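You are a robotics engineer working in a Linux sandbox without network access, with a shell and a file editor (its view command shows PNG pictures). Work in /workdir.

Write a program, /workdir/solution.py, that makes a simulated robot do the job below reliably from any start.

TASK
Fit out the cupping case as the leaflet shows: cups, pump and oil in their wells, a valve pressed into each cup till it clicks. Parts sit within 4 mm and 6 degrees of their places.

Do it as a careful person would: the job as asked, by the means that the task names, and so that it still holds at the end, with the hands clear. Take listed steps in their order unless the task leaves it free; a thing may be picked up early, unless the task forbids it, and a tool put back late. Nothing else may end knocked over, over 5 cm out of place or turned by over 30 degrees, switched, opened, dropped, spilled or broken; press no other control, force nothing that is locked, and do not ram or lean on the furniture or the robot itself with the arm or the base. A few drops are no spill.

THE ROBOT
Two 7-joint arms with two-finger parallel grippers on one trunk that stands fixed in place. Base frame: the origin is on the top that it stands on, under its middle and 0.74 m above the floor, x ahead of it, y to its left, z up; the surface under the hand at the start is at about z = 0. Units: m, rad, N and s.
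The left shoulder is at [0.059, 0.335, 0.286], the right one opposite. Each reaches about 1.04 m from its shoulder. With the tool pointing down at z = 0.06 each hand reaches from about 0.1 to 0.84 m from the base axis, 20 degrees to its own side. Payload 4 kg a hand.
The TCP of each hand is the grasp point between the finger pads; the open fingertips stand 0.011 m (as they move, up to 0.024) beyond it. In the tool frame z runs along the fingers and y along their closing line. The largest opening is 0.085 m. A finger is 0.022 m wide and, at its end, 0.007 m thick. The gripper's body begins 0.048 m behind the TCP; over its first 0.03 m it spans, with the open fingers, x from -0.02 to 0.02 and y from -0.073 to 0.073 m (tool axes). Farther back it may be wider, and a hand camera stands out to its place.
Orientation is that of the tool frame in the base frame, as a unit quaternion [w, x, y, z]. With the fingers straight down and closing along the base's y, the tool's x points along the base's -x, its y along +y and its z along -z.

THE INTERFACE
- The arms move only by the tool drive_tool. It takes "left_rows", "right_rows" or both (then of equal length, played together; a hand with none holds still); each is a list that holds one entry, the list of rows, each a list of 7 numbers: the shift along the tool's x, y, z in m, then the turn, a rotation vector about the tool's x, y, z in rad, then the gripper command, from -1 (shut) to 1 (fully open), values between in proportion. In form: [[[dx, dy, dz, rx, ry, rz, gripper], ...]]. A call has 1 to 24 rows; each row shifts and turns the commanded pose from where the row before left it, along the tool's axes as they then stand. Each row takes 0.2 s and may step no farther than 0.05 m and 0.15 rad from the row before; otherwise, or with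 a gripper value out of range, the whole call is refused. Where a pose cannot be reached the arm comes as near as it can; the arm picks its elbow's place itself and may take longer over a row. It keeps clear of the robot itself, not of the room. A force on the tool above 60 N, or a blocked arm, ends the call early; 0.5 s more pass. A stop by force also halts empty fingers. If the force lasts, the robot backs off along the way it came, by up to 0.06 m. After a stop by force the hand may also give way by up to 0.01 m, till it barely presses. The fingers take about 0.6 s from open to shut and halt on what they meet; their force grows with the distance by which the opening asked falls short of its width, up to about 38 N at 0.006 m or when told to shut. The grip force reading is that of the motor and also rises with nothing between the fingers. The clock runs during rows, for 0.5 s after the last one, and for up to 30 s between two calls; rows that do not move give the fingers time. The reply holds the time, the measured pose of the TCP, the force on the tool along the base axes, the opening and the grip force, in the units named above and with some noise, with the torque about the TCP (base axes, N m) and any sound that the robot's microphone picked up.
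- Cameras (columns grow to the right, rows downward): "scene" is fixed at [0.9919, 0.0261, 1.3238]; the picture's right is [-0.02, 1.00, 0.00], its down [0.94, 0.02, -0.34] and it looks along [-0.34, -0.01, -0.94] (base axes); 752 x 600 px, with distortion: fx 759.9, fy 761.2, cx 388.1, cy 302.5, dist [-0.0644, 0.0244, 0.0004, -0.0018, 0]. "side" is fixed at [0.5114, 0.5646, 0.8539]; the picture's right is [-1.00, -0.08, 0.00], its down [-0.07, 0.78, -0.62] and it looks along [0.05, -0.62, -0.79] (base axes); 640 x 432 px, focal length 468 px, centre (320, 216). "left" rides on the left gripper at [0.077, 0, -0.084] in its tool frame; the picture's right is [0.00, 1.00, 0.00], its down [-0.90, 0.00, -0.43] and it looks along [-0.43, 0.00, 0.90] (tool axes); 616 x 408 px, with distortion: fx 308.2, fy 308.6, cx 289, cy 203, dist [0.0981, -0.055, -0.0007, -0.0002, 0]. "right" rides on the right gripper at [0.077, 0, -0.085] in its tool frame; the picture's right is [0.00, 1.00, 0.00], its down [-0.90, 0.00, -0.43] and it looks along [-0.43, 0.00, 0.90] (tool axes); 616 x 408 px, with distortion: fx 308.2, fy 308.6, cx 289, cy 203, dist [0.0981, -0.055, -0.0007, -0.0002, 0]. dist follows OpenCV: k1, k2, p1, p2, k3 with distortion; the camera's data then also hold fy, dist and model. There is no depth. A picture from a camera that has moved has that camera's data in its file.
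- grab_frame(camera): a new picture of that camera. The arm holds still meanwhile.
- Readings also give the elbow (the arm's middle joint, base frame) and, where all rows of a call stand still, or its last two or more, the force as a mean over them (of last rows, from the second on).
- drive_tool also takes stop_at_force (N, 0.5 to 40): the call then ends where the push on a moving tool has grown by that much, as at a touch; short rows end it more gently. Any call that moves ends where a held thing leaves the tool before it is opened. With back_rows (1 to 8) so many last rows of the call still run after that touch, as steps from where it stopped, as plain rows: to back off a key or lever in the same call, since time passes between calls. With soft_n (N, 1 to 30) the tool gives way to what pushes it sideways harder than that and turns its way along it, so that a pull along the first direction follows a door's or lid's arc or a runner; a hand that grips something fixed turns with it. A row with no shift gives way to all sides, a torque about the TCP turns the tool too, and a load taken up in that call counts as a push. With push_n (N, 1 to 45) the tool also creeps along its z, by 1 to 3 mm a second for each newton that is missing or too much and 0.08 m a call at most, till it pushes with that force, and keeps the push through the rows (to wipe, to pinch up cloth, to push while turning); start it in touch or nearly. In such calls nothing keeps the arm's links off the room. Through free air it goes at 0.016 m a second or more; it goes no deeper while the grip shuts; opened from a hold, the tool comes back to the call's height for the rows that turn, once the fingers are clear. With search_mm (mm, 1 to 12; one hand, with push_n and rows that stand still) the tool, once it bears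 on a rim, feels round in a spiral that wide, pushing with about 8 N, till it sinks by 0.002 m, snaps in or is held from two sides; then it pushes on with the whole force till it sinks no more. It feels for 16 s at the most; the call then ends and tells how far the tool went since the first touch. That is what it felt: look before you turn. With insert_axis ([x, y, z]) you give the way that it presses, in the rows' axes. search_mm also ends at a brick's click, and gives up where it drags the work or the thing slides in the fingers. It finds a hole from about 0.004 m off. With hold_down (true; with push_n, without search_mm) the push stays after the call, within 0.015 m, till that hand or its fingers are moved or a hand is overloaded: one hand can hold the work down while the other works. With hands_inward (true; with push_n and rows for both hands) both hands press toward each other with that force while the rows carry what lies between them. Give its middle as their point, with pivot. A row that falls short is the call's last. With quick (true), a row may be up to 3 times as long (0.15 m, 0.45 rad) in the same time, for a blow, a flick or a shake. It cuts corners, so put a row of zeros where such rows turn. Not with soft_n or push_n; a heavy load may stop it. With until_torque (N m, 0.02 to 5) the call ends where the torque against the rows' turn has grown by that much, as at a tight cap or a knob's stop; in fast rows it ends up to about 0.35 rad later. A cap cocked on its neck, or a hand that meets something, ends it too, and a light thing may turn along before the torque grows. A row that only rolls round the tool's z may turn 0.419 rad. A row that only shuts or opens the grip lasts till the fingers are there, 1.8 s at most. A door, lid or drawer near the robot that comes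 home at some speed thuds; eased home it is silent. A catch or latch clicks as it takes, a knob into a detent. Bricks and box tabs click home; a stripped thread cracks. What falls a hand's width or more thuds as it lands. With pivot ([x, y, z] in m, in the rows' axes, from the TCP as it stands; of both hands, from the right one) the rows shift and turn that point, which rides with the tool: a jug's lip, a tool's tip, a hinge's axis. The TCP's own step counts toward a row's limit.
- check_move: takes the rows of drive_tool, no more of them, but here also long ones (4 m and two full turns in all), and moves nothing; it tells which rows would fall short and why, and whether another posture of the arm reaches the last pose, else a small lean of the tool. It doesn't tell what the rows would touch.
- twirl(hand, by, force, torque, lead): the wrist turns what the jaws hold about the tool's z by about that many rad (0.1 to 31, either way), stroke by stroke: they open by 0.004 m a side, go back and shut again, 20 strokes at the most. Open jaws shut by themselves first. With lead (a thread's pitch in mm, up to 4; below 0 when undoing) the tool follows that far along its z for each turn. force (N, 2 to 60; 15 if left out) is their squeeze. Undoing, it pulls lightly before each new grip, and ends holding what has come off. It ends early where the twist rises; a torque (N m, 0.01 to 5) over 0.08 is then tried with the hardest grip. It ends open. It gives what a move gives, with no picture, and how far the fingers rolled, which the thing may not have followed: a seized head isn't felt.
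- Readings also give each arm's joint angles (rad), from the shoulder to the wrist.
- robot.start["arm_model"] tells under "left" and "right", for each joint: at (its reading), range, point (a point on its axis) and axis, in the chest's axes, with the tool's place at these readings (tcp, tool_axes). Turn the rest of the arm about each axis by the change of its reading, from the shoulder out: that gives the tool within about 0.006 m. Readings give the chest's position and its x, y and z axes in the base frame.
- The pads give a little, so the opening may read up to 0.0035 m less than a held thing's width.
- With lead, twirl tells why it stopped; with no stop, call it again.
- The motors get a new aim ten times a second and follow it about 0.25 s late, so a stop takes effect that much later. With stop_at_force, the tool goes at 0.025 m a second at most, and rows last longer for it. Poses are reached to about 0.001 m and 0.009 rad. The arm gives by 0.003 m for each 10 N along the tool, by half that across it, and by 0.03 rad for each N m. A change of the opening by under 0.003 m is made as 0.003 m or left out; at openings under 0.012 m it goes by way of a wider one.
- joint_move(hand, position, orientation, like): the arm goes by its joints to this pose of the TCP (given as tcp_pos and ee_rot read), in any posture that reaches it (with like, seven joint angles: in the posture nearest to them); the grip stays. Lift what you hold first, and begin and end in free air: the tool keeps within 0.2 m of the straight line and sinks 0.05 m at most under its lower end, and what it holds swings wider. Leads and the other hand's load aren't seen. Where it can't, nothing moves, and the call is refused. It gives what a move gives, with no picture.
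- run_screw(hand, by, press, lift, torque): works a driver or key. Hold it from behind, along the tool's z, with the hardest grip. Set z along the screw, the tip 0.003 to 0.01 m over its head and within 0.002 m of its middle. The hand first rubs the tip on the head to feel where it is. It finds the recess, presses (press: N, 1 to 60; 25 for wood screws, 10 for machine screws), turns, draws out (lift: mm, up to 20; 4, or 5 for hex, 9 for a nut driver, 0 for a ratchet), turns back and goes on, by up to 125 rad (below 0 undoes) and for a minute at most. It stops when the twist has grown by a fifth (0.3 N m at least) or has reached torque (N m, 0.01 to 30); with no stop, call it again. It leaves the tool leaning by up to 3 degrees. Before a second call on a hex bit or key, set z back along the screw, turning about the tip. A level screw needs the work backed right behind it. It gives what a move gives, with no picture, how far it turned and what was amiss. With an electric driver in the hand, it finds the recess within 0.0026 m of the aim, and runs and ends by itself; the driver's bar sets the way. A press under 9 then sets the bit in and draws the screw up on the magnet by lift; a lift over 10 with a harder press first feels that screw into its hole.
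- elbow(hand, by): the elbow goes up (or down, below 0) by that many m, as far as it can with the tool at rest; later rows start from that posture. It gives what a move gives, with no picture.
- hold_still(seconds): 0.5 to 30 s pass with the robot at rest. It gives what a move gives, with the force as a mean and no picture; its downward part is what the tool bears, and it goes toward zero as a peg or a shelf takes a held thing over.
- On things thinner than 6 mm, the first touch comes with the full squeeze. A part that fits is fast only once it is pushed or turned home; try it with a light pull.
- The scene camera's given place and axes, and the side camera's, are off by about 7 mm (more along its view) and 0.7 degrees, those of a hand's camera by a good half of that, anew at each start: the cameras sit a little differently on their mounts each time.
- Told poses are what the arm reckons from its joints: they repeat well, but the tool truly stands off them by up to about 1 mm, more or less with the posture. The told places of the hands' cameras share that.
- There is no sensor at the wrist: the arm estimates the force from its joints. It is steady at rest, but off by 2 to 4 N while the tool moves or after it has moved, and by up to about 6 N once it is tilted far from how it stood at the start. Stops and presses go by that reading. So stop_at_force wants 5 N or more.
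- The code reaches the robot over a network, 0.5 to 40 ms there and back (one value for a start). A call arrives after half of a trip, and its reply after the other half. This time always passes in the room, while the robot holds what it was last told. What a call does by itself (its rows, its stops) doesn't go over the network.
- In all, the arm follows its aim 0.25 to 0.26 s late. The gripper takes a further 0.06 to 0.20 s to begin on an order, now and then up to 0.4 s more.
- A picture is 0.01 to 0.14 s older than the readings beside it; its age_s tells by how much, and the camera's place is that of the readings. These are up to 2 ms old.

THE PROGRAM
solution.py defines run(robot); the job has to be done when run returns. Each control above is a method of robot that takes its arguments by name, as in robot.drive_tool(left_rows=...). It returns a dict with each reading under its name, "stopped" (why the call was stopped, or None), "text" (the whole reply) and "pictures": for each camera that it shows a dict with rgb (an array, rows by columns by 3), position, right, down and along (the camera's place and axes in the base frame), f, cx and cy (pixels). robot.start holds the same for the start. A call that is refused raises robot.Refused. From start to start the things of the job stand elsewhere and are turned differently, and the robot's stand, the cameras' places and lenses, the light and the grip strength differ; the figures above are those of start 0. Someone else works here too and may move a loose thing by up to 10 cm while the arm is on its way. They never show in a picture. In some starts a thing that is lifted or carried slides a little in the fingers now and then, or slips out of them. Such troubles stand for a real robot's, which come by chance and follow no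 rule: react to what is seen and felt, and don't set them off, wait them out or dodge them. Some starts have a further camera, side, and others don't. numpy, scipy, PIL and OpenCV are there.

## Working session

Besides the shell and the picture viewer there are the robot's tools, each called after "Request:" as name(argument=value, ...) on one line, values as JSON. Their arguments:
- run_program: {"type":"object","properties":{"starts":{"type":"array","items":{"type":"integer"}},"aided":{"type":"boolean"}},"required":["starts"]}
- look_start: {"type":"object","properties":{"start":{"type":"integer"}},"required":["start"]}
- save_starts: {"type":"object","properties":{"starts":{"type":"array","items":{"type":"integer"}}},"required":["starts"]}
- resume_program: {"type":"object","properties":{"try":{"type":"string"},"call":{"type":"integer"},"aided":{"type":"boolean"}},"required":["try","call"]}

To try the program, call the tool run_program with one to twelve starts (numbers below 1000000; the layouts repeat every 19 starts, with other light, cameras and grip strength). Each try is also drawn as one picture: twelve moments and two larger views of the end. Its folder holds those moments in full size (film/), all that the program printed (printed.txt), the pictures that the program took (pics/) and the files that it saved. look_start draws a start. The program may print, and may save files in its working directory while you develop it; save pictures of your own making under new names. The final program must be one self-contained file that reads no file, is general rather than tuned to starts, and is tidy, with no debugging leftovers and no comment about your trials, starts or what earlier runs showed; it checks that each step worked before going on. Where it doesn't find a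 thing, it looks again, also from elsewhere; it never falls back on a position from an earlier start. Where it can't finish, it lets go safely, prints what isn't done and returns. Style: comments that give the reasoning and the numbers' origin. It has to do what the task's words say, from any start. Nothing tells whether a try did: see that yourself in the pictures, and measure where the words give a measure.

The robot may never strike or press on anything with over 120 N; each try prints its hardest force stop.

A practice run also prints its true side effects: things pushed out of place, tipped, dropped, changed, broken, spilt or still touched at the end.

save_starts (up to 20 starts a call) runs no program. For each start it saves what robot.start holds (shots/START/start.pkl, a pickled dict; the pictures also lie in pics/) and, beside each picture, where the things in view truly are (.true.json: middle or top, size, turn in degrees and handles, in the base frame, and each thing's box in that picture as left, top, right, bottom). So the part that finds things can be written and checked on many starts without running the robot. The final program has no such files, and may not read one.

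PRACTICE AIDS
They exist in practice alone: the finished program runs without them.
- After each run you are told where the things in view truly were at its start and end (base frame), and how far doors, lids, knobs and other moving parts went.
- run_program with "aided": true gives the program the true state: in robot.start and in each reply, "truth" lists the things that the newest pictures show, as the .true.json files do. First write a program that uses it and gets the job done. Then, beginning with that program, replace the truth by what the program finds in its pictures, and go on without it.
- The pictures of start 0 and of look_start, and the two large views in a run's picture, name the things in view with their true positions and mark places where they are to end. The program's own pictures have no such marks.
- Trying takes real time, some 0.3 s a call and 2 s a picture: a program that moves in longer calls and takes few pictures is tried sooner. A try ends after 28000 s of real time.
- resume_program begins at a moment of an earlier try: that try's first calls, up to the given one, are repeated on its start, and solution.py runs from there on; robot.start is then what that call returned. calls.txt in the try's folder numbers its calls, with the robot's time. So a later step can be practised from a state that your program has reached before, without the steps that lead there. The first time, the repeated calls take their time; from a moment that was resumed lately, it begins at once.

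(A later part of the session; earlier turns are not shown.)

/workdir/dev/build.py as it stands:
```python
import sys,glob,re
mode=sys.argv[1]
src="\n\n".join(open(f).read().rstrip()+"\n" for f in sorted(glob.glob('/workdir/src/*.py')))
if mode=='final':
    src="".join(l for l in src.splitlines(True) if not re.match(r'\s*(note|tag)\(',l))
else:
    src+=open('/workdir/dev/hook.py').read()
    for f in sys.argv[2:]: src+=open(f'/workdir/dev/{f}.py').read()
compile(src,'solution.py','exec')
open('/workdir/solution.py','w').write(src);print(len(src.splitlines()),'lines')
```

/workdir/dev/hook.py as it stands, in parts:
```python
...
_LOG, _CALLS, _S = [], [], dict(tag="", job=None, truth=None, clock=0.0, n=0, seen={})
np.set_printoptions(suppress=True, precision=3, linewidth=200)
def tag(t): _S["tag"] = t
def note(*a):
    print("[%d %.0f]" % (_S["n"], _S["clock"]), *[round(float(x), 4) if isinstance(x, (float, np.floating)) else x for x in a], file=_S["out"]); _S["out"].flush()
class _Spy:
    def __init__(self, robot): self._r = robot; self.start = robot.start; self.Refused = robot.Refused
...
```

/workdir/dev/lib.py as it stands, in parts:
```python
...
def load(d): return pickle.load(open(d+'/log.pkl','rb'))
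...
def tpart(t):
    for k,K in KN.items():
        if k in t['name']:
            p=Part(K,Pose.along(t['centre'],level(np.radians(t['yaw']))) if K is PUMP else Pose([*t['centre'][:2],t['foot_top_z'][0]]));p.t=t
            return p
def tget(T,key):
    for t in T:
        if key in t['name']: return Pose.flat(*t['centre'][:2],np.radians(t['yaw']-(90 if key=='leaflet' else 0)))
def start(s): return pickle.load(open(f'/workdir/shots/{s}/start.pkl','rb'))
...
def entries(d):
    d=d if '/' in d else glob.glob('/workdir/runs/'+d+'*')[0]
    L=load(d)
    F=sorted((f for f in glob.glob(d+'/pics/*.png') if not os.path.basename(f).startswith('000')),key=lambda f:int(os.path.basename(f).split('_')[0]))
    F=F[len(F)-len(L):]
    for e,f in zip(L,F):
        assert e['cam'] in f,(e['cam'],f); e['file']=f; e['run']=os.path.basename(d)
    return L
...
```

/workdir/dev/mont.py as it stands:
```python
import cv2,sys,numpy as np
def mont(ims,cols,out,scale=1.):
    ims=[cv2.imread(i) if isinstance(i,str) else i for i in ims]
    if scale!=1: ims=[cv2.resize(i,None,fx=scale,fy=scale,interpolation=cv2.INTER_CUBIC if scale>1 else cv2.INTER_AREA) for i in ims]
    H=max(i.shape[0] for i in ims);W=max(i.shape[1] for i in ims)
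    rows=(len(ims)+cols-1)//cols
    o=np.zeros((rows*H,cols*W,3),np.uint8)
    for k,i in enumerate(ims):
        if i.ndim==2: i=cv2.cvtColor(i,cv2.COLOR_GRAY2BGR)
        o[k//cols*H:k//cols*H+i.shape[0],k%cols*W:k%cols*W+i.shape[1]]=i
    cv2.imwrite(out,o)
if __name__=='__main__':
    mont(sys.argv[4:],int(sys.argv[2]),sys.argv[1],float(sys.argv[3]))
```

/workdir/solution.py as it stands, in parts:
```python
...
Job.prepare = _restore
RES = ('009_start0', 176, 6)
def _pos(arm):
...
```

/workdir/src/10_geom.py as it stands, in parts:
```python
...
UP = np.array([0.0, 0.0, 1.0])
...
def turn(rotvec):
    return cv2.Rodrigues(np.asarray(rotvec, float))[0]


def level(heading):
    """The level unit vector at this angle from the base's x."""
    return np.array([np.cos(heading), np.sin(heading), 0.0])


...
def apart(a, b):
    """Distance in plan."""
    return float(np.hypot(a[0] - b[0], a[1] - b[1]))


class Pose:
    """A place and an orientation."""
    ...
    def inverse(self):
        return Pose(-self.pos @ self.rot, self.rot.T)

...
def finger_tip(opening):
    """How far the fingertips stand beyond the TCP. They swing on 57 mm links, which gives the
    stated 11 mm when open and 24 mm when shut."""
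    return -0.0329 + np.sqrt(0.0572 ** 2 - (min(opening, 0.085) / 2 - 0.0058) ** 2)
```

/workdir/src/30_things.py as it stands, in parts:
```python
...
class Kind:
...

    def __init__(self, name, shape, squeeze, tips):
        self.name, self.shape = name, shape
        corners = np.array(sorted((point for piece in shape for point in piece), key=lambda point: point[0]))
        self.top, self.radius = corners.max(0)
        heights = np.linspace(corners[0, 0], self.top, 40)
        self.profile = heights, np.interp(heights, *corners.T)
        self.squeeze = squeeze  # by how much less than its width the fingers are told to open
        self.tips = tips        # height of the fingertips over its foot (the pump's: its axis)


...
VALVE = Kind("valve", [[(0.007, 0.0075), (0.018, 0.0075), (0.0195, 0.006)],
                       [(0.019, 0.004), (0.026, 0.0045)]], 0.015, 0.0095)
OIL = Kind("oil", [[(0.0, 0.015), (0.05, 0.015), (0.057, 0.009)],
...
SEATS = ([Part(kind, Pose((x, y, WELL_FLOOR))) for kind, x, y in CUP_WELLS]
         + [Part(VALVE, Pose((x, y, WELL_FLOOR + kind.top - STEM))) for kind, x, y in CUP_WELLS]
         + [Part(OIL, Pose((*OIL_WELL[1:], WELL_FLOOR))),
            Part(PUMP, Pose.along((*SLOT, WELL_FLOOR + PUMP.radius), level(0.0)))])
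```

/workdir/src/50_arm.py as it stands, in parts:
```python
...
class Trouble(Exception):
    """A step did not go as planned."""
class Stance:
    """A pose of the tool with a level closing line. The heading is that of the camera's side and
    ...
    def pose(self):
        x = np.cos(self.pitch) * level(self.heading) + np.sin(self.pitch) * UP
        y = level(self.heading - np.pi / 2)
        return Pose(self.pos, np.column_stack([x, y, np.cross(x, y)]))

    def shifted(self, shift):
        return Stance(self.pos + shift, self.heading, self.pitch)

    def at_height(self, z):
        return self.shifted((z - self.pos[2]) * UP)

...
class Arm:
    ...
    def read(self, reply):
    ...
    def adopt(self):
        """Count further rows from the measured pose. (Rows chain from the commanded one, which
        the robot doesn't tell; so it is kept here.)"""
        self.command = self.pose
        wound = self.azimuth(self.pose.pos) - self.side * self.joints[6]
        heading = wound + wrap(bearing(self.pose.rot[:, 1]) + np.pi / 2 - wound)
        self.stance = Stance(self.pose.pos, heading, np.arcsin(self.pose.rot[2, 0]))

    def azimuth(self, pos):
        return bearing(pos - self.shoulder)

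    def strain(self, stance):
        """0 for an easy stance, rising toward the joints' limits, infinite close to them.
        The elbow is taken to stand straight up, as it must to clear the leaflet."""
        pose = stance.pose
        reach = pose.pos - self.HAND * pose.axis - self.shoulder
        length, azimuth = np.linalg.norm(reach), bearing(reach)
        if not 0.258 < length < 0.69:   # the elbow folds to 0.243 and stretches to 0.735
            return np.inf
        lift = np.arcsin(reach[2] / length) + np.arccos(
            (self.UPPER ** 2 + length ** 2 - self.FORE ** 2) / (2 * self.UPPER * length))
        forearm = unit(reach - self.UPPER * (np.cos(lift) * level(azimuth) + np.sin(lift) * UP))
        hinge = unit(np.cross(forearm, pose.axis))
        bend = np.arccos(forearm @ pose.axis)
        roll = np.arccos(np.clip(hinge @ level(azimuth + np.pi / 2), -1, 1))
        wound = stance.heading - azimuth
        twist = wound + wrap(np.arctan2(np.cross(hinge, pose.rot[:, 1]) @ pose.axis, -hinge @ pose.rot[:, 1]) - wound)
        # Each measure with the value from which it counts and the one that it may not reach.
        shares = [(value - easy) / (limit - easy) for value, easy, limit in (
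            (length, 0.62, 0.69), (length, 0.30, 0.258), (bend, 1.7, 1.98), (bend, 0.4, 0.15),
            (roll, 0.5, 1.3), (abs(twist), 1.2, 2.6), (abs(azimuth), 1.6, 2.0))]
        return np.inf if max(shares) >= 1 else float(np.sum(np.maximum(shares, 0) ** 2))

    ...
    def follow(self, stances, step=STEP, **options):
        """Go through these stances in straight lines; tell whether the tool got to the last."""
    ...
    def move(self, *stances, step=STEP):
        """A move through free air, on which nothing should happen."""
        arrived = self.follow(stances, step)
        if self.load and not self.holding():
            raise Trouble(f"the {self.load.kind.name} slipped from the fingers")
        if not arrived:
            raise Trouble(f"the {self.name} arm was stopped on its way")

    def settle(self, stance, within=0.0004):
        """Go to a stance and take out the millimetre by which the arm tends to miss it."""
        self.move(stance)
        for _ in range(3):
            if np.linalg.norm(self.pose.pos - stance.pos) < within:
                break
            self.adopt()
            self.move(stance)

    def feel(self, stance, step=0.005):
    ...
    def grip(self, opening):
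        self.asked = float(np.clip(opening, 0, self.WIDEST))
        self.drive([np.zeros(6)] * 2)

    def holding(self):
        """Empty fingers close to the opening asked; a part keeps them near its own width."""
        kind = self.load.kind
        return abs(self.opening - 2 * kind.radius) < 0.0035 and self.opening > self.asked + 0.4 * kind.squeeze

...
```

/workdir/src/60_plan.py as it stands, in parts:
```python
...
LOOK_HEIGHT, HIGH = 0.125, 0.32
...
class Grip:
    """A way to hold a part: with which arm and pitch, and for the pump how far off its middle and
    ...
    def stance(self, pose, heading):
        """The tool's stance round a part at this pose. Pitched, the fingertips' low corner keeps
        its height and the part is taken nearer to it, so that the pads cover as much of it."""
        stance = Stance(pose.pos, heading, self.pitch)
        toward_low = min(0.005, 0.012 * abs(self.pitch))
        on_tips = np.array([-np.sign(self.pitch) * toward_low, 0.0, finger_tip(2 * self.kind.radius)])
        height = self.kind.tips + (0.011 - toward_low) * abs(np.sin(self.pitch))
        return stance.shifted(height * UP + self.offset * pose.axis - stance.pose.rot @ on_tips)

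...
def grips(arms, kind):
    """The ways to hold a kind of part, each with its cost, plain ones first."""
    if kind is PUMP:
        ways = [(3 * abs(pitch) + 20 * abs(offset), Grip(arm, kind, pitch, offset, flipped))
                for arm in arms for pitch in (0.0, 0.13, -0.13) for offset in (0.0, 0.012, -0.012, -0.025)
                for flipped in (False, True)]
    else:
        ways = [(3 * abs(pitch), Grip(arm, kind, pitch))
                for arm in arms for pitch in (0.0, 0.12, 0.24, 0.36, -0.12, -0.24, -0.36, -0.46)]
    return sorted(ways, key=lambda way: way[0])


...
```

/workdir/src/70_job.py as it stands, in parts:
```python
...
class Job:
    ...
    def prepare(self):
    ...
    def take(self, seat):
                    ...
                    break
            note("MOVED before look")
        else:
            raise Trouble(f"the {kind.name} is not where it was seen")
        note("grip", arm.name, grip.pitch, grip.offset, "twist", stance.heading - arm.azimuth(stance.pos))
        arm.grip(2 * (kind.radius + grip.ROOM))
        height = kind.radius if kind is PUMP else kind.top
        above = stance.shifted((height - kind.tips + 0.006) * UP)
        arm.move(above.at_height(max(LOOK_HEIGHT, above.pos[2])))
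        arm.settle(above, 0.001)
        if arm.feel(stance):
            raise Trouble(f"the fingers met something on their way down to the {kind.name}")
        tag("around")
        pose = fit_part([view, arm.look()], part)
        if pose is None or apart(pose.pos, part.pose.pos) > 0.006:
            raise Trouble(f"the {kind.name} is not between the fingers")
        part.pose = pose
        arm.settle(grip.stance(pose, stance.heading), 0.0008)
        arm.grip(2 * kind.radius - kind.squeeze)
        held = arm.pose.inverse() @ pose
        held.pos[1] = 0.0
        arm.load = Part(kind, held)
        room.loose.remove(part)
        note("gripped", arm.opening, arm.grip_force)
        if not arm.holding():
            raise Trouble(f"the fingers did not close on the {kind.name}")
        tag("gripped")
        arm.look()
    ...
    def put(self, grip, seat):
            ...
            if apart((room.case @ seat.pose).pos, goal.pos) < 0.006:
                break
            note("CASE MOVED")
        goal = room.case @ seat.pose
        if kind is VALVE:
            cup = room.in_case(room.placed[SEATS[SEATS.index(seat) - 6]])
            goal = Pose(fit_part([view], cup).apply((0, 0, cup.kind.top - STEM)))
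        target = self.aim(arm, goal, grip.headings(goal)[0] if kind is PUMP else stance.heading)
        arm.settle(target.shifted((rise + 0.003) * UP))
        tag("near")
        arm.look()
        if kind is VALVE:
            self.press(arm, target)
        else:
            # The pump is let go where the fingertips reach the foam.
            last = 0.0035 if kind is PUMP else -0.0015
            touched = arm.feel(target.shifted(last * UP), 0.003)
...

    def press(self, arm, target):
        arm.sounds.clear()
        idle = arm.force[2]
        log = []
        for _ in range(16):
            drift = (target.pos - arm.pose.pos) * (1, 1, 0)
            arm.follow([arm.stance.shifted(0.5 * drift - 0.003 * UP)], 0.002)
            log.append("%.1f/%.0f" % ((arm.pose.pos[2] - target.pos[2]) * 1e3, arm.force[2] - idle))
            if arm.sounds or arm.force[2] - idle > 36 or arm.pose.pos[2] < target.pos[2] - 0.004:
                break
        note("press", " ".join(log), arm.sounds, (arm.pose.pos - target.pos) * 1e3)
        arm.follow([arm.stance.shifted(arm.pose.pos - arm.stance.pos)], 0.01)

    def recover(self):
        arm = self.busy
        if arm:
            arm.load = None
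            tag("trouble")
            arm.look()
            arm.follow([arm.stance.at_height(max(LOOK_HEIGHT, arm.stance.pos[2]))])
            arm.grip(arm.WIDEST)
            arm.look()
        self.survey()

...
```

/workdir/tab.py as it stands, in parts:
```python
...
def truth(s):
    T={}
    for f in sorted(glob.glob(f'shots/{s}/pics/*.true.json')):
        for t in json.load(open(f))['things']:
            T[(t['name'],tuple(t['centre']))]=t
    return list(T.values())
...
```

```bash
cd /workdir; python3 - <<'E'
import re
def sub(f,a,b):
    s=open(f).read(); assert a in s,(f,a); open(f,'w').write(s.replace(a,b))
sub('src/30_things.py','''    def __init__(self, name, shape, squeeze, tips):''','''    def __init__(self, name, shape, squeeze, tips, width=None):''')
sub('src/30_things.py','''        self.squeeze = squeeze  # by''','''        self.width = width or 2 * self.radius   # where it is held
        self.squeeze = squeeze  # by''')
sub('src/30_things.py','''(0.026, 0.0045)]], 0.015, 0.0095)''','''(0.026, 0.0045)]], 0.009, 0.0215, width=0.009)''')
sub('src/50_arm.py','''        if not arrived:
            raise Trouble(f"the {self.name} arm was stopped on its way")

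    def settle(self, stance, within=0.0004):
        """Go to a stance and take out the millimetre by which the arm tends to miss it."""
        self.move(stance)
        for _ in range(3):
            if np.linalg.norm(self.pose.pos - stance.pos) < within:
                break
            self.adopt()
            self.move(stance)
''','''        if not arrived:
            raise Trouble(f"the {self.name} arm was stopped on its way")
        # The arm misses each aim by up to 1 mm at random, so only a quarter of the miss is put
        # down to an error in the pose that the rows are counted from.
        miss = self.command.inverse() @ self.pose
        self.command = self.command @ Pose(miss.pos / 4, turn(Rotation.from_matrix(miss.rot).as_rotvec() / 4))
''')
sub('src/50_arm.py','abs(self.opening - 2 * kind.radius) < 0.0035','abs(self.opening - kind.width) < 0.0035')
sub('src/50_arm.py','''length < 0.69:   #''','''length < 0.722:   #''')
sub('src/50_arm.py','''(length, 0.62, 0.69)''','''(length, 0.62, 0.722)''')
sub('src/60_plan.py','finger_tip(2 * self.kind.radius)','finger_tip(self.kind.width)')
sub('src/60_plan.py','''        ways = [(3 * abs(pitch), Grip(arm, kind, pitch))''','''        ways = [((25 if kind is VALVE else 3) * abs(pitch), Grip(arm, kind, pitch))''')
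sub('src/70_job.py','''        arm.settle(above, 0.001)
''','''        arm.move(above)
''')
sub('src/70_job.py','''        arm.move(above.at_height(max(LOOK_HEIGHT, above.pos[2])))
        arm.move(above)
''','''        arm.move(above.at_height(max(LOOK_HEIGHT, above.pos[2])), above)
''')
sub('src/70_job.py','''        arm.settle(grip.stance(pose, stance.heading), 0.0008)
        arm.grip(2 * kind.radius - kind.squeeze)
''','''        arm.move(grip.stance(pose, stance.heading))
        if kind is VALVE:
            arm.grip(0.0124)
            arm.follow([arm.stance.shifted(-0.007 * UP)], 0.004)
            note("on shoulder", (arm.pose.pos[2] - finger_tip(0.009) - pose.pos[2]) * 1e3, arm.force, arm.opening)
        arm.grip(kind.width - kind.squeeze)
''')
sub('src/70_job.py','''        arm.settle(target.shifted((rise + 0.003) * UP))''','''        arm.move(target.shifted((rise + 0.003) * UP))''')
s=open('src/70_job.py').read()
a=s.index('    def press(self'); b=s.index('    def recover')
s=s[:a]+'''    def press(self, arm, target):
        arm.sounds.clear()
        idle, inward, yielded = arm.force, -level(arm.azimuth(target.pos)), np.zeros(3)
        for depth in np.arange(-0.005, 0.036, 0.004):
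            give = max(0.0, arm.pose.pos[2] - arm.stance.pos[2]) + 0.0025 * (depth > -0.004)
            arm.follow([target.shifted(-depth * UP + 0.3 * give * inward + yielded)], 0.002)
            push = arm.force - idle
            note("  press", depth, (arm.pose.pos - target.pos) * 1e3, push, yielded * 1e3, arm.sounds, _vinfo(arm))
            if arm.sounds or push[2] > 45:
                break
            yielded += 0.0003 * push * (1, 1, 0)
        arm.follow([Stance(arm.pose.pos, target.heading, target.pitch).shifted(0.001 * UP)], 0.005)
        note("  eased", (arm.pose.pos - target.pos) * 1e3, arm.force - idle, _vinfo(arm))

'''+s[b:]
open('src/70_job.py','w').write(s)
sub('dev/hook.py','''def tag(t)''','''def _vinfo(arm):
    try:
        near = lambda key: min([t for t in _S["truth"] if key in t["name"]], key=lambda t: apart(t["centre"], arm.pose.pos))
        v, u = near("cup valve"), near("vacuum")
        return "v%d/%d c%d" % (v["centre"][2] * 1e3, v["tilt"], u["tilt"])
    except Exception: return ""
def tag(t)''')
E
cat > dev/xp.py <<'E'
RES = ('009_start0', 176, 6)
_OFF = iter([(1.5, 0), (-1.5, 0), (0, 1.5), (2.2, 0), (-2.2, 0), (0, 0)])
_press = Job.press
def _press2(self, arm, target):
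    o = next(_OFF); note("OFFSET", o, "twist", target.heading - arm.azimuth(target.pos))
    t = target.shifted(target.pose.rot @ np.array([*o, 0]) / 1e3); arm.move(t.shifted(0.014 * UP)); arm.move(t.shifted(0.010 * UP))
    _press(self, arm, t)
Job.press = _press2
def _jrun(self):
    self.prepare()
    for seat in SEATS[6:12]:
        try: self.put(self.take(seat), seat)
        except Trouble as t: note("TROUBLE", t); self.recover()
Job.run = _jrun
E
sed -i 's/precision=3, linewidth=200/precision=3, linewidth=200, floatmode="maxprec"/' dev/hook.py
python3 dev/build.py dev aided resume xp
```

```text
1108 lines
```

Request:
resume_program(try="009_start0", call=176, aided=true)

```text
start 0: the program ran to its end; ended at 395 s after 170 calls; force stops 0; side effects: none; picture: runs/012_start0/film.png
truly, at the start (base frame, m): cupping case middle [0.476, -0.026, 0.011], turned -31.0 degrees; large vacuum cup middle [0.519, -0.366, 0.029], turned -137.0 degrees; large vacuum cup middle [0.791, -0.216, 0.033], turned 125.0 degrees; medium vacuum cup middle [0.661, -0.308, 0.033], turned 125.0 degrees; medium vacuum cup middle [0.68, -0.196, 0.033], turned 125.0 degrees; small vacuum cup middle [0.726, -0.262, 0.033], turned 125.0 degrees; small vacuum cup middle [0.745, -0.15, 0.033], turned 125.0 degrees; hand pump middle [0.208, 0.15, 0.017], turned -135.0 degrees; glide oil bottle middle [0.245, 0.119, 0.042], turned 17.0 degrees; cup valve middle [0.375, 0.198, 0.018], turned 135.0 degrees; cup valve middle [0.343, 0.166, 0.018], turned 135.0 degrees; cup valve middle [0.339, 0.233, 0.018], turned 135.0 degrees; cup valve middle [0.308, 0.202, 0.018], turned 135.0 degrees; cup valve middle [0.304, 0.269, 0.018], turned 135.0 degrees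; cup valve middle [0.272, 0.237, 0.018], turned 135.0 degrees; leaflet middle [0.241, -0.203, 0.133], turned 135.0 degrees
truly, at the end (base frame, m): cupping case middle [0.476, -0.026, 0.011], turned -31.0 degrees; large vacuum cup middle [0.429, 0.079, 0.038], turned -84.0 degrees; large vacuum cup middle [0.391, 0.015, 0.038], turned 140.0 degrees; medium vacuum cup middle [0.458, -0.024, 0.038], turned 161.0 degrees; medium vacuum cup middle [0.497, 0.038, 0.038], turned 130.0 degrees; small vacuum cup middle [0.52, -0.061, 0.038], turned 126.0 degrees; small vacuum cup middle [0.558, 0.002, 0.038], turned 121.0 degrees; hand pump middle [0.208, 0.149, 0.017], turned -135.0 degrees; glide oil bottle middle [0.244, 0.118, 0.042], turned 16.0 degrees; cup valve middle [0.391, 0.015, 0.073], turned 133.0 degrees; cup valve middle [0.43, 0.079, 0.073], turned 133.0 degrees; cup valve middle [0.459, -0.025, 0.074], turned 131.0 degrees; cup valve middle [0.497, 0.038, 0.073], turned 127.0 degrees; cup valve middle [0.52, -0.061, 0.073], turned 131.0 degrees; cup valve middle [0.558, 0.002, 0.073], turned 137.0 degrees; cup tray middle [0.703, -0.229, 0.006], turned 125.0 degrees
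```

```bash
cd /workdir; cut -c1-170 runs/012_start0/out.txt | sed 's/\(\.[0-9]\)[0-9]*/\1/g; s/  */ /g'
```

```text
[178 217] grip right 0.0 0.0 twist -1.2
[185 224] on shoulder 17.1 [ 0.4 -0.2 6.2] 0.0
[186 230] gripped 0.0 15.7
[190 233] held [ 0.5 -0.4 0.0] tilt 1 [0.0, 0.1]
[192 234] OFFSET (1.5, 0) twist -1.0
[195 236] press -0.0 [0.5 0.4 6.3] [-0.2 -0.9 2.3] [0. 0. 0.] [] v79/2 c0
[196 237] press -0.0 [0.0 0.0 4.9] [0.5 0.7 5.2] [-0.0 -0.2 0. ] [] v78/2 c0
[197 238] press 0.0 [0.2 0.1 4.1] [-0.2 0. 9. ] [ 0.0 -0.0 0. ] [] v77/2 c0
[198 240] press 0.0 [0.2 0.1 0.2] [ 1.5 0.5 10.6] [ 0.0 -0.0 0. ] ['snap'] v73/2 c0
[199 241] eased [-0.0 -0.2 0.7] [ 0.5 0. -1.4] v74/2 c0
[203 244] placed [ 0.3 -0.4 -0. ] tilt 2 133.0 case [ 0.4 -0.0]
[205 246] grip right 0.0 0.0 twist -1.2
[212 252] on shoulder 16.9 [ 1.1 -1.1 5.6] 0.0
[213 254] gripped 0.0 37.9
[217 257] held [-0.4 0.2 0.4] tilt 1 [0.0, 0.1]
[219 258] OFFSET (-1.5, 0) twist -0.9
[222 260] press -0.0 [ 0.1 -0.1 6.5] [-0.6 -0.4 3.8] [0. 0. 0.] [] v80/0 c0
[223 261] press -0.0 [-0.0 -0.4 5.7] [-0.5 -0.8 8.3] [-0.1 -0.1 0. ] [] v79/1 c0
[224 262] press 0.0 [-0.2 -0.5 5.3] [-0.4 -0.6 13. ] [-0.3 -0.3 0. ] [] v78/1 c0
[225 264] press 0.0 [-0.3 -0.3 3.9] [ 0.3 0. 16.5] [-0.4 -0.5 0. ] [] v77/1 c0
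[226 265] press 0.0 [-0.4 -0.3 3.3] [-0.7 -1.2 23.1] [-0.3 -0.5 0. ] [] v76/1 c0
[227 266] press 0.0 [-0.0 -0.7 -0.2] [ 0.2 1.1 25. ] [-0.5 -0.9 0. ] ['snap'] v73/0 c0
[228 267] eased [-0.6 -1.4 0.3] [ 0.2 0.3 -0.9] v73/0 c0
[232 271] placed [-0.5 -0.9 -0. ] tilt 0 133.0 case [ 0.4 -0.0]
[234 273] grip right 0.0 0.0 twist -1.2
[241 280] on shoulder 16.8 [-0.6 -1.4 6.9] 0.0
[242 281] gripped 0.0 37.6
[246 285] held [0.2 0.3 0.1] tilt 0 [0.0, 0.1]
[248 286] OFFSET (0, 1.5) twist -0.8
[251 288] press -0.0 [0.6 0.0 6.6 ] [-2.3 -1.8 1.9] [0. 0. 0.] [] v79/0 c0
[252 289] press -0.0 [-0.0 -0.3 5.4 ] [ 0. -0.6 4.7] [-0.6 -0.5 0. ] [] v78/1 c0
[253 290] press 0.0 [-0.0 -0.2 4.1 ] [-0.5 -0.4 8.8] [-0.6 -0.7 0. ] [] v77/1 c0
[254 292] press 0.0 [-0.1 -0.2 0.3 ] [ 1.2 -0.7 9.9] [-0.8 -0.8 0. ] ['snap'] v73/1 c0
[255 293] eased [-0.2 -0.6 2.6 ] [-1. -1.1 -1.1] v76/1 c1
[259 298] placed [ 0.4 -1.2 -0. ] tilt 0 127.0 case [ 0.4 -0.0]
[261 300] grip right 0.0 0.0 twist -1.2
[268 307] on shoulder 16.8 [-1. -1.2 4.8] 0.0
[269 313] gripped 0.0 17.7
[273 317] held [0.3 0.0 0.2] tilt 1 [0.0, 0.1]
[275 318] OFFSET (2.2, 0) twist -0.8
[278 320] press -0.0 [-0.1 -0.0 6.6] [ 0. -0.4 2.1] [0. 0. 0.] [] v80/1 c0
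[279 322] press -0.0 [0.0 0.5 5.8] [ 1. -0.8 9. ] [ 0. -0.1 0. ] [] v79/5 c0
[280 323] press 0.0 [0.9 0.2 5.2] [ 1.2 0.1 13.3] [ 0.3 -0.3 0. ] [] v78/7 c0
[281 324] press 0.0 [0.9 0.3 3.8] [ 1. -0.3 17.2] [ 0.6 -0.3 0. ] [] v77/7 c0
[282 325] press 0.0 [ 0.9 -0.0 2.9] [ 0.6 0.2 22.5] [ 0.9 -0.4 0. ] [] v76/8 c0
[283 326] press 0.0 [0.0 0.1 0.1] [-1.3 -1.3 25.1] [ 1.1 -0.3 0. ] ['snap'] v74/5 c0
[284 327] eased [0.0 0.0 1.1] [ 0.7 -0.1 -0.2] v74/5 c0
[288 331] placed [ 0.5 -0.8 1. ] tilt 5 131.0 case [ 0.4 -0.0]
[290 334] grip right 0.0 0.0 twist -0.6
[297 341] on shoulder 16.9 [-0.4 -1.4 6.1] 0.0
[298 347] gripped 0.0 13.2
[302 352] held [-0.2 0.1 0.5 ] tilt 1 [0.0, 0.1]
[304 352] OFFSET (-2.2, 0) twist 0.0
[307 355] press -0.0 [-0.1 0.2 6.3] [-0.8 -0.5 2.7] [0. 0. 0.] [] v80/5 c0
[308 356] press -0.0 [-0.2 0.2 5.3] [0. 0.7 6.3] [-0.2 -0.1 0. ] [] v79/5 c0
[309 357] press 0.0 [-0.9 0.3 4.8] [-0.7 -0.5 10.5] [-0.2 0.0 0. ] [] v78/5 c0
[310 358] press 0.0 [-0.5 0.6 3.4] [-0.1 -0.3 13.4] [-0.4 -0.0 0. ] [] v77/5 c0
[311 359] press 0.0 [-0.7 0.4 2.8] [-1. -0.2 17.1] [-0.4 -0.1 0. ] [] v77/5 c0
[312 360] press 0.0 [-0.8 0.3 2.2] [-1. -0.8 21.7] [-0.7 -0.2 0. ] [] v76/6 c0
[313 362] press 0.0 [-0.1 0.7 -0.9] [ 1.7 0.7 22. ] [-1.0 -0.4 0. ] ['snap'] v73/2 c0
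[314 363] eased [-0.5 0.4 0.0] [-0.2 0.3 -1.5] v74/2 c0
[318 366] placed [-0.2 -0.1 -0. ] tilt 1 137.0 case [ 0.4 -0.0]
[320 370] grip right 0.0 0.0 twist -1.2
[327 376] on shoulder 16.6 [ 0. -0.1 5.6] 0.0
[328 378] gripped 0.0 37.7
[332 383] held [0.5 0.4 0.0] tilt 0 [0.0, 0.1]
[334 384] OFFSET (0, 0) twist -0.6
[337 386] press -0.0 [0.1 0.1 6.5] [-1.7 1.3 3.8] [0. 0. 0.] [] v80/0 c0
[338 387] press -0.0 [-0.0 0.0 5.4] [-1. 0.6 7.6] [-0.5 0.3 0. ] [] v79/0 c0
[339 388] press 0.0 [-0.1 0.2 3.9] [-2.2 -0.4 11.9] [-0.8 0.5 0. ] [] v77/0 c0
[340 390] press 0.0 [-0.3 -0.0 3.5] [-1.9 0.6 15.5] [-1.4 0.4 0. ] [] v76/0 c0
[341 391] press 0.0 [-0.3 -0.0 -0.1] [ 1.1 -0.9 16. ] [-2.0 0.6 0. ] ['snap'] v73/1 c0
[342 392] eased [-0.1 0.0 0.5] [-0.4 1.2 0.2] v74/0 c0
[346 395] placed [-0.1 0.2 -0. ] tilt 0 131.0 case [ 0.4 -0.0]
[346 395] END real 236 s, cpu 2 s
```

```bash
cd /workdir; grep -E "gripped|shoulder|held|reply" runs/012_start0/out.txt | cut -c1-200; python3 - <<'E'
import pickle,numpy as np
C=pickle.load(open('runs/012_start0/calls.pkl','rb'))
for c in C:
    if 183<=c['n']<=192 or 295<=c['n']<=312:
        r=c['r'];print(c['n'],r['clock'],len(c['k']['right_rows'][0]),round(c['k']['right_rows'][0][0][6],2),r['right_opening'],r['right_grasp_force'],r['right_force'],r['right_tcp_pos'])
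E
```

```text
[185 224] on shoulder 17.1148 [ 0.4 -0.2  6.2] 0.0123
[186 230] gripped 0.0085 15.7
[190 233] held  [ 0.528 -0.423  0.003] tilt 1 [0.079, 0.105]
[212 252] on shoulder 16.9148 [ 1.1 -1.1  5.6] 0.0123
[213 254] gripped 0.0085 37.9
[217 257] held  [-0.454  0.225  0.498] tilt 1 [0.078, 0.104]
[241 280] on shoulder 16.8148 [-0.6 -1.4  6.9] 0.012
[242 281] gripped 0.0085 37.6
[246 285] held  [0.29  0.397 0.108] tilt 0 [0.079, 0.105]
[268 307] on shoulder 16.8148 [-1.  -1.2  4.8] 0.0123
[269 313] gripped 0.0085 17.7
[273 317] held  [0.347 0.081 0.207] tilt 1 [0.079, 0.105]
[297 341] on shoulder 16.9148 [-0.4 -1.4  6.1] 0.0133
[298 347] gripped 0.0085 13.2
[302 352] held  [-0.279  0.111  0.5  ] tilt 1 [0.077, 0.104]
[327 376] on shoulder 16.6148 [ 0.  -0.1  5.6] 0.0123
[328 378] gripped 0.0085 37.7
[332 383] held  [0.502 0.461 0.099] tilt 0 [0.079, 0.105]
183 222.2 1 -0.32 0.0293 0.1 [0.3, -0.1, 3.6] [0.3432, 0.1658, 0.0499]
184 223.3 2 -0.71 0.0123 0.1 [0.3, -0.1, 3.6] [0.3432, 0.1658, 0.0499]
185 224.2 2 -0.71 0.0123 0.4 [0.4, -0.2, 6.2] [0.3435, 0.1663, 0.0464]
186 230.0 2 -1.0 0.0085 15.7 [-0.8, -0.8, 6.6] [0.3436, 0.1664, 0.0473]
188 230.9 2 -1.0 0.0085 15.9 [0.4, -0.1, -1.5] [0.3433, 0.1652, 0.0735]
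189 232.8 7 -1.0 0.0085 16.0 [-1.1, 1.4, 0.5] [0.43, 0.0785, 0.1213]
191 233.6 1 -1.0 0.0085 16.5 [0.2, 0.4, 1.5] [0.4292, 0.0799, 0.1123]
295 339.0 1 -0.32 0.0289 0.0 [-0.2, -0.6, 2.5] [0.272, 0.2362, 0.0508]
296 340.5 2 -0.71 0.0127 0.0 [-0.1, -0.7, 2.5] [0.2719, 0.2362, 0.0508]
297 341.4 2 -0.71 0.0133 0.3 [-0.4, -1.4, 6.1] [0.2718, 0.2371, 0.0462]
298 347.1 2 -1.0 0.0085 13.2 [-0.6, 0.3, 6.5] [0.2718, 0.2372, 0.0472]
300 348.1 2 -1.0 0.0085 13.6 [-0.2, 0.0, -0.8] [0.2725, 0.2362, 0.0747]
301 351.6 15 -1.0 0.0085 13.4 [-0.3, 0.8, 1.5] [0.5587, 0.0025, 0.1197]
303 352.4 1 -1.0 0.0085 13.0 [0.6, 0.8, 2.1] [0.5593, 0.0028, 0.1116]
305 353.1 1 -1.0 0.0085 13.8 [0.1, 0.5, -0.2] [0.5582, 0.0014, 0.1163]
306 353.8 1 -1.0 0.0085 13.5 [0.7, 0.3, 2.4] [0.5583, 0.0015, 0.1118]
307 354.9 3 -1.0 0.0085 13.2 [-0.1, -0.2, 5.1] [0.5576, 0.0016, 0.109]
308 356.1 3 -1.0 0.0085 12.8 [0.7, 1.0, 8.7] [0.5575, 0.0016, 0.108]
309 357.2 3 -1.0 0.0085 13.5 [0.0, -0.2, 12.9] [0.5568, 0.0017, 0.1075]
310 358.3 3 -1.0 0.0085 13.1 [0.6, 0.0, 15.8] [0.5572, 0.002, 0.1061]
311 359.4 3 -1.0 0.0085 13.0 [-0.3, 0.1, 19.5] [0.557, 0.0018, 0.1055]
312 360.5 3 -1.0 0.0085 13.0 [-0.3, -0.5, 24.1] [0.5569, 0.0017, 0.1049]
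```

```bash
cd /workdir; python3 - <<'E'
import sys; sys.path.insert(0,'dev')
from lib import *
L=entries('012')
ims=[]
for e in L:
    if e['tag'] in('gripped','over'):
        ims.append(cv2.imread(e['file'])[190:330,230:340])
mont(ims,6,'v/a.png',2.5)
E
```

```text
(no output)
```

View /workdir/v/a.png

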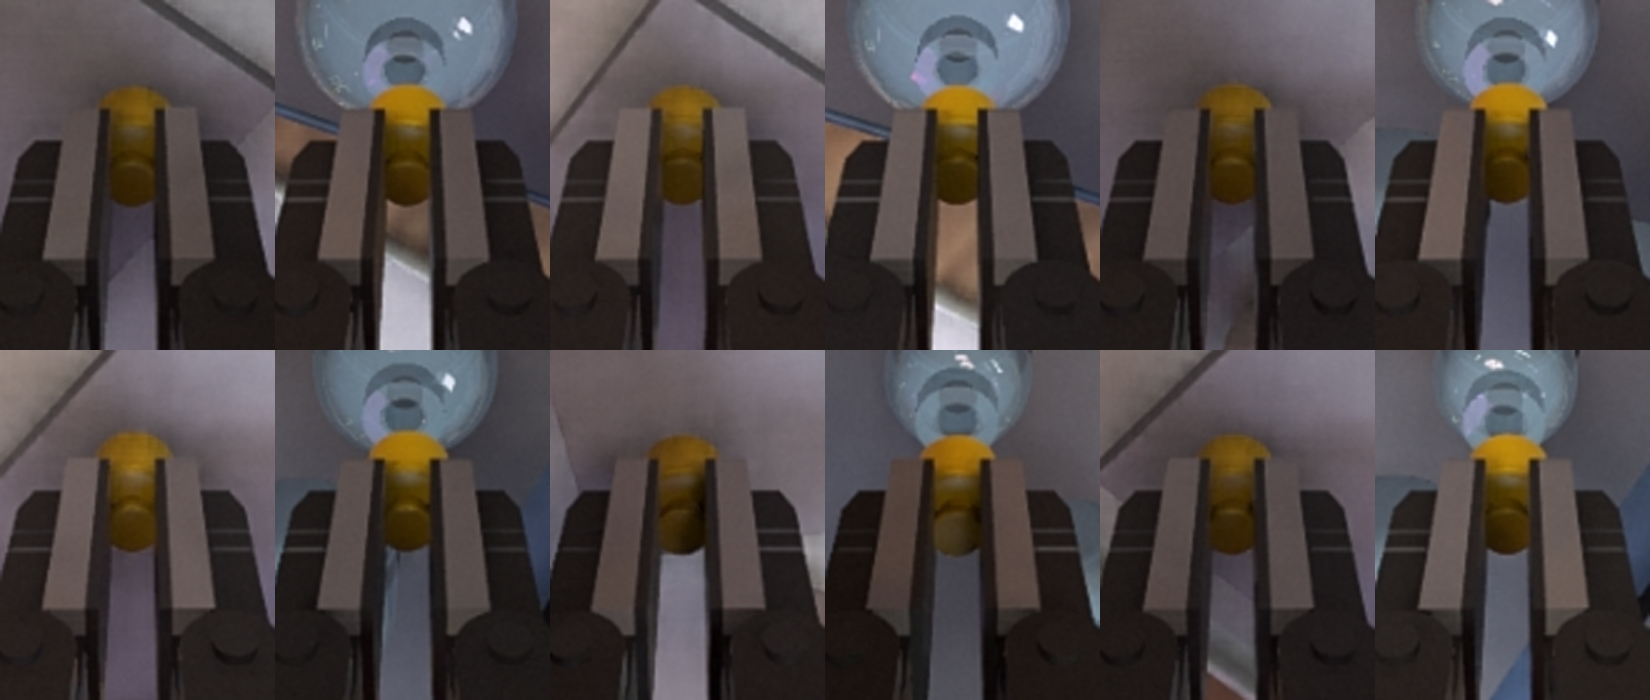

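```bash
cd /workdir; python3 - <<'E'
def sub(f,a,b):
    s=open(f).read(); assert a in s,(f,a); open(f,'w').write(s.replace(a,b))
sub('src/30_things.py','0.009, 0.0215, width','0.009, 0.0195, width')
sub('src/70_job.py','''        if kind is VALVE:
            arm.grip(0.0124)
            arm.follow([arm.stance.shifted(-0.007 * UP)], 0.004)
            note("on shoulder", (arm.pose.pos[2] - finger_tip(0.009) - pose.pos[2]) * 1e3, arm.force, arm.opening)
''','''        note("tips", (arm.pose.pos[2] - finger_tip(kind.width) - pose.pos[2]) * 1e3)
''')
sub('src/70_job.py','''            if arm.sounds or push[2] > 45:''','''            if push[2] > (30 if arm.sounds else 45):''')
sub('src/70_job.py','''0.036, 0.004)''','''0.04, 0.005)''')
sub('src/70_job.py','''0.0025 * (depth''','''0.003 * (depth''')
sub('src/70_job.py','''note("  press", depth, (arm.pose.pos - target.pos) * 1e3, push, yielded * 1e3, arm.sounds, _vinfo(arm))''','''note("  press %.1f F%s" % ((arm.pose.pos[2] - target.pos[2]) * 1e3, push.round(0)), arm.sounds, _vinfo(arm))''')
sub('src/70_job.py','''note("  eased", (arm.pose.pos - target.pos) * 1e3, arm.force - idle, _vinfo(arm))''','''note("  eased", ((arm.pose.pos - target.pos) * 1e3).round(1), arm.force - idle, _vinfo(arm))''')
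sub('dev/xp.py','[(1.5, 0), (-1.5, 0), (0, 1.5), (2.2, 0), (-2.2, 0), (0, 0)]','[(2.2, 0), (-1.5, 0), (-2.2, 0), (2.2, 0), (0, 2.2), (1.5, 0)]')
E
python3 dev/build.py dev aided resume xp
```

```text
1105 lines
```

Request:
resume_program(try="009_start0", call=176, aided=true)

```text
start 0: the program ran to its end; ended at 379 s after 165 calls; force stops 0; side effects: none; picture: runs/013_start0/film.png
truly, at the start (base frame, m): cupping case middle [0.476, -0.026, 0.011], turned -31.0 degrees; large vacuum cup middle [0.519, -0.366, 0.029], turned -137.0 degrees; large vacuum cup middle [0.791, -0.216, 0.033], turned 125.0 degrees; medium vacuum cup middle [0.661, -0.308, 0.033], turned 125.0 degrees; medium vacuum cup middle [0.68, -0.196, 0.033], turned 125.0 degrees; small vacuum cup middle [0.726, -0.262, 0.033], turned 125.0 degrees; small vacuum cup middle [0.745, -0.15, 0.033], turned 125.0 degrees; hand pump middle [0.208, 0.15, 0.017], turned -135.0 degrees; glide oil bottle middle [0.245, 0.119, 0.042], turned 17.0 degrees; cup valve middle [0.375, 0.198, 0.018], turned 135.0 degrees; cup valve middle [0.343, 0.166, 0.018], turned 135.0 degrees; cup valve middle [0.339, 0.233, 0.018], turned 135.0 degrees; cup valve middle [0.308, 0.202, 0.018], turned 135.0 degrees; cup valve middle [0.304, 0.269, 0.018], turned 135.0 degrees; cup valve middle [0.272, 0.237, 0.018], turned 135.0 degrees; leaflet middle [0.241, -0.203, 0.133], turned 135.0 degrees
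truly, at the end (base frame, m): cupping case middle [0.476, -0.026, 0.011], turned -31.0 degrees; large vacuum cup middle [0.428, 0.08, 0.038], turned -84.0 degrees; large vacuum cup middle [0.391, 0.016, 0.038], turned 141.0 degrees; medium vacuum cup middle [0.458, -0.024, 0.038], turned 161.0 degrees; medium vacuum cup middle [0.496, 0.04, 0.038], turned 129.0 degrees; small vacuum cup middle [0.52, -0.061, 0.038], turned 127.0 degrees; small vacuum cup middle [0.558, 0.001, 0.038], turned 122.0 degrees; hand pump middle [0.208, 0.149, 0.017], turned -135.0 degrees; glide oil bottle middle [0.244, 0.118, 0.042], turned 17.0 degrees; cup valve middle [0.391, 0.016, 0.073], turned 136.0 degrees; cup valve middle [0.428, 0.08, 0.073], turned 136.0 degrees; cup valve middle [0.38, -0.035, 0.028], turned -69.0 degrees; cup valve middle [0.496, 0.04, 0.073], turned 129.0 degrees; cup valve middle [0.52, -0.061, 0.073], turned 132.0 degrees; cup valve middle [0.558, 0.001, 0.073], turned 136.0 degrees; cup tray middle [0.703, -0.229, 0.006], turned 125.0 degrees
```

```bash
cd /workdir; cut -d']' -f2- runs/013_start0/out.txt | grep -v "grip right" | sed 's/  */ /g; s/\[\]//; s/case.*//' | tr '\n' '|' | sed 's/| tips/\n tips/g'
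```

```text
 tips 18.7148| gripped 0.0085 37.6| held [0.072 0.007 0.099] tilt 0 [0.079, 0.105]| OFFSET (2.2, 0) twist -1.0007| press 5.5 F[0. 1. 0.]  v79/4 c0| press 4.9 F[-0. 0. 6.]  v78/4 c0| press 3.1 F[-0. -1. 12.]  v76/4 c0| press 0.1 F[-1. -1. 17.] ['snap'] v73/4 c0| press -0.4 F[-3. -1. 22.] ['snap'] v73/1 c0| press -0.9 F[-3. -1. 30.] ['snap'] v73/0 c0| eased [-2.4 0.1 -1. ] [ 1.2 1.2 -0.4] v73/0 c0| placed [-1.676 0.585 -0. ] tilt 0 136.0 
 tips 18.8148| gripped 0.0085 37.9| held [-0.194 -0.386 -0.198] tilt 1 [0.079, 0.105]| OFFSET (-1.5, 0) twist -0.9982| press 7.1 F[-1. -2. 5.]  v80/3 c0| press 5.7 F[-1. -1. 10.]  v79/3 c0| press 4.1 F[-0. -2. 18.]  v77/4 c0| press 2.7 F[-3. -1. 24.]  v76/6 c0| press 0.1 F[-1. 0. 27.] ['snap'] v74/6 c0| press -0.5 F[ 0. -1. 33.] ['snap'] v73/2 c0| eased [ 0.1 -0.1 -0.5] [-1. -1.7 0.3] v73/1 c0| placed [-0.563 0.015 -0. ] tilt 2 136.0 
 tips 19.5148| gripped 0.0085 38.0| held [-0.735 0.835 -1.001] tilt 0 [0.079, 0.105]| OFFSET (-2.2, 0) twist -0.8023| press 6.0 F[ 1. -0. 2.]  v79/4 c0| press 5.1 F[ 1. -0. 8.]  v78/4 c0| press 0.7 F[ 2. -1. 9.] ['snap'] v74/4 c0| press 0.1 F[-1. -1. 16.] ['snap'] v73/2 c0| press -0.1 F[-0. -2. 21.] ['snap'] v73/0 c0| press -0.6 F[-0. -2. 28.] ['snap'] v73/0 c0| press -0.8 F[-1. -2. 35.] ['snap'] v73/0 c0| eased [ 1.1 -0.9 -0.9] [-0.2 -0.1 0.5] v73/0 c0| placed [-0.535 0.758 -0. ] tilt 0 129.0 
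 tips 19.2148| gripped 0.0085 38.2| held [-0.562 0.81 -0. ] tilt 0 [0.079, 0.105]| OFFSET (2.2, 0) twist -0.8006| press 7.1 F[-1. -2. 4.]  v80/1 c0| press 7.1 F[-1. -2. 12.]  v80/1 c0| press 7.0 F[-0. -0. 20.]  v80/1 c0| press 5.7 F[-3. -1. 27.]  v80/2 c0| press 5.5 F[-4. -1. 35.]  v80/4 c0| press 5.2 F[-4. -1. 43.]  v80/5 c0| press 5.0 F[-3. -1. 51.]  v80/7 c0| eased [-2.1 -0. 5.2] [-0.1 -0.4 0.2] v80/5 c0| placed BAD [37.577 64.188 -0. ] tilt 0 129.0 | TILTED {'name': 'cup valve', 'centre': [0.38, -0.035, 0.028], 'size': [0.015, 0.015, 0.026], 'yaw': -69.0, 'tilt': 89, 'foot_top_z': [0.02, 0.037]}
 tips 19.2148| gripped 0.0085 37.8| held SLID [-1.057 -0.11 -0.301] tilt 5 [0.079, 0.106]| OFFSET (0, 2.2) twist 0.0011| press 7.0 F[-2. -2. 3.]  v80/5 c1| press 5.5 F[-1. -1. 8.]  v79/5 c0| press 4.7 F[-1. -2. 14.]  v78/6 c0| press 3.3 F[-1. -1. 18.]  v77/7 c0| press -0.4 F[ 0. 0. 20.] ['snap'] v73/4 c0| press -1.0 F[-1. 0. 25.] ['snap'] v73/0 c0| press -1.1 F[-2. -2. 33.] ['snap'] v73/0 c0| eased [-2.3 1.6 -0.4] [ 0. -1.7 -0.3] v74/0 c0| placed [-0.251 -1.159 -0. ] tilt 0 136.0 | TILTED {'name': 'cup valve', 'centre': [0.38, -0.035, 0.028], 'size': [0.015, 0.015, 0.026], 'yaw': -69.0, 'tilt': 89, 'foot_top_z': [0.02, 0.037]}
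 tips 19.4148| gripped 0.0085 38.1| held [-0.593 -0.181 0.298] tilt 0 [0.079, 0.105]| OFFSET (1.5, 0) twist -0.6002| press 5.6 F[ 1. -1. 2.]  v79/5 c0| press 4.9 F[-0. -1. 9.]  v78/5 c0| press 3.1 F[ 0. -1. 14.]  v77/5 c0| press -0.2 F[-0. -1. 17.] ['snap'] v74/6 c0| press -0.7 F[-1. -0. 24.] ['snap'] v74/5 c0| press -1.9 F[-2. -1. 30.] ['snap'] v73/1 c0| eased [-1.4 0.7 -1.8] [ 0.4 -0.7 1.1] v73/1 c0| placed [-0.139 0.271 -0. ] tilt 0 132.0 | END real 230 s, cpu 2 s|
```

```bash
cd /workdir
python3 - <<'E'
import sys; sys.path.insert(0,'dev')
from lib import *
from scipy.optimize import linear_sum_assignment
class R: pass
for s in list(range(38))+[41]:
    if s%19==3: continue
    d=start(s); r=R(); r.start=d; arms=[Arm(r,'right'),Arm(r,'left')]
    T=truth(s); T=T if isinstance(T,list) else list(T.values())
    V=[tpart(t) for t in T if 'cup valve' in t['name']]; case=tget(T,'case')
    def st(arm,p,z):
        a=Stance(p,arm.azimuth(p)); return max(arm.strain(a.at_height(z)),arm.strain(a.at_height(.125)))
    C=np.array([[min(9,*[st(a,v.pose.pos,.049)+st(a,(case@q.pose).pos,.104) for a in arms]) for q in SEATS[6:12]] for v in V])
    i,j=linear_sum_assignment(C)
    print(s,len(V),'infeasible pairs',(C>=9).sum(),'best',C[i,j].round(1))
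E
```

```text
0 6 infeasible pairs 0 best [0.  0.  0.1 0.  0.2 0. ]
1 6 infeasible pairs 0 best [0.  0.  0.2 0.  0.3 0. ]
2 6 infeasible pairs 0 best [0.  0.  0.  0.  0.  0.3]
4 6 infeasible pairs 0 best [0.  0.  0.2 0.  0.5 0.1]
5 6 infeasible pairs 0 best [0.  0.  0.  0.  0.2 0. ]
6 6 infeasible pairs 0 best [0.  0.  0.  0.  0.  0.2]
7 6 infeasible pairs 0 best [0.  0.  0.  0.  0.1 0. ]
8 6 infeasible pairs 0 best [0. 0. 0. 0. 0. 0.]
9 6 infeasible pairs 0 best [0.2 0.  0.4 0.1 0.8 0.3]
10 6 infeasible pairs 2 best [0.3 0.1 0.1 0.4 0.  0. ]
11 6 infeasible pairs 0 best [0.  0.  0.1 0.  0.1 0. ]
12 6 infeasible pairs 0 best [0.  0.  0.2 0.  0.4 0.1]
13 6 infeasible pairs 0 best [0.  0.  0.1 0.  0.2 0. ]
14 6 infeasible pairs 0 best [0. 0. 0. 0. 0. 0.]
15 6 infeasible pairs 0 best [0.  0.  0.  0.  0.2 0. ]
16 6 infeasible pairs 0 best [0.  0.  0.2 0.  0.3 0. ]
17 6 infeasible pairs 0 best [0.  0.  0.1 0.  0.2 0. ]
18 6 infeasible pairs 0 best [0.  0.  0.1 0.  0.3 0. ]
19 6 infeasible pairs 0 best [0.  0.  0.1 0.  0.2 0. ]
20 6 infeasible pairs 0 best [0.  0.  0.2 0.  0.3 0. ]
21 6 infeasible pairs 0 best [0.  0.  0.  0.  0.  0.3]
23 6 infeasible pairs 0 best [0.  0.  0.2 0.  0.5 0.1]
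24 6 infeasible pairs 0 best [0.  0.  0.  0.  0.2 0. ]
25 6 infeasible pairs 0 best [0.  0.  0.  0.  0.  0.2]
26 6 infeasible pairs 0 best [0.  0.  0.  0.  0.1 0. ]
27 6 infeasible pairs 0 best [0. 0. 0. 0. 0. 0.]
28 6 infeasible pairs 0 best [0.2 0.  0.4 0.1 0.8 0.3]
29 6 infeasible pairs 2 best [0.3 0.1 0.  0.4 0.  0.1]
30 6 infeasible pairs 0 best [0.  0.  0.1 0.  0.1 0. ]
31 6 infeasible pairs 0 best [0.  0.  0.2 0.  0.4 0.1]
32 6 infeasible pairs 0 best [0.  0.  0.1 0.  0.2 0. ]
33 6 infeasible pairs 0 best [0. 0. 0. 0. 0. 0.]
34 6 infeasible pairs 0 best [0.  0.  0.  0.  0.2 0. ]
35 6 infeasible pairs 0 best [0.  0.  0.2 0.  0.3 0. ]
36 6 infeasible pairs 0 best [0.  0.  0.1 0.  0.2 0. ]
37 6 infeasible pairs 0 best [0.  0.  0.1 0.  0.3 0. ]
```

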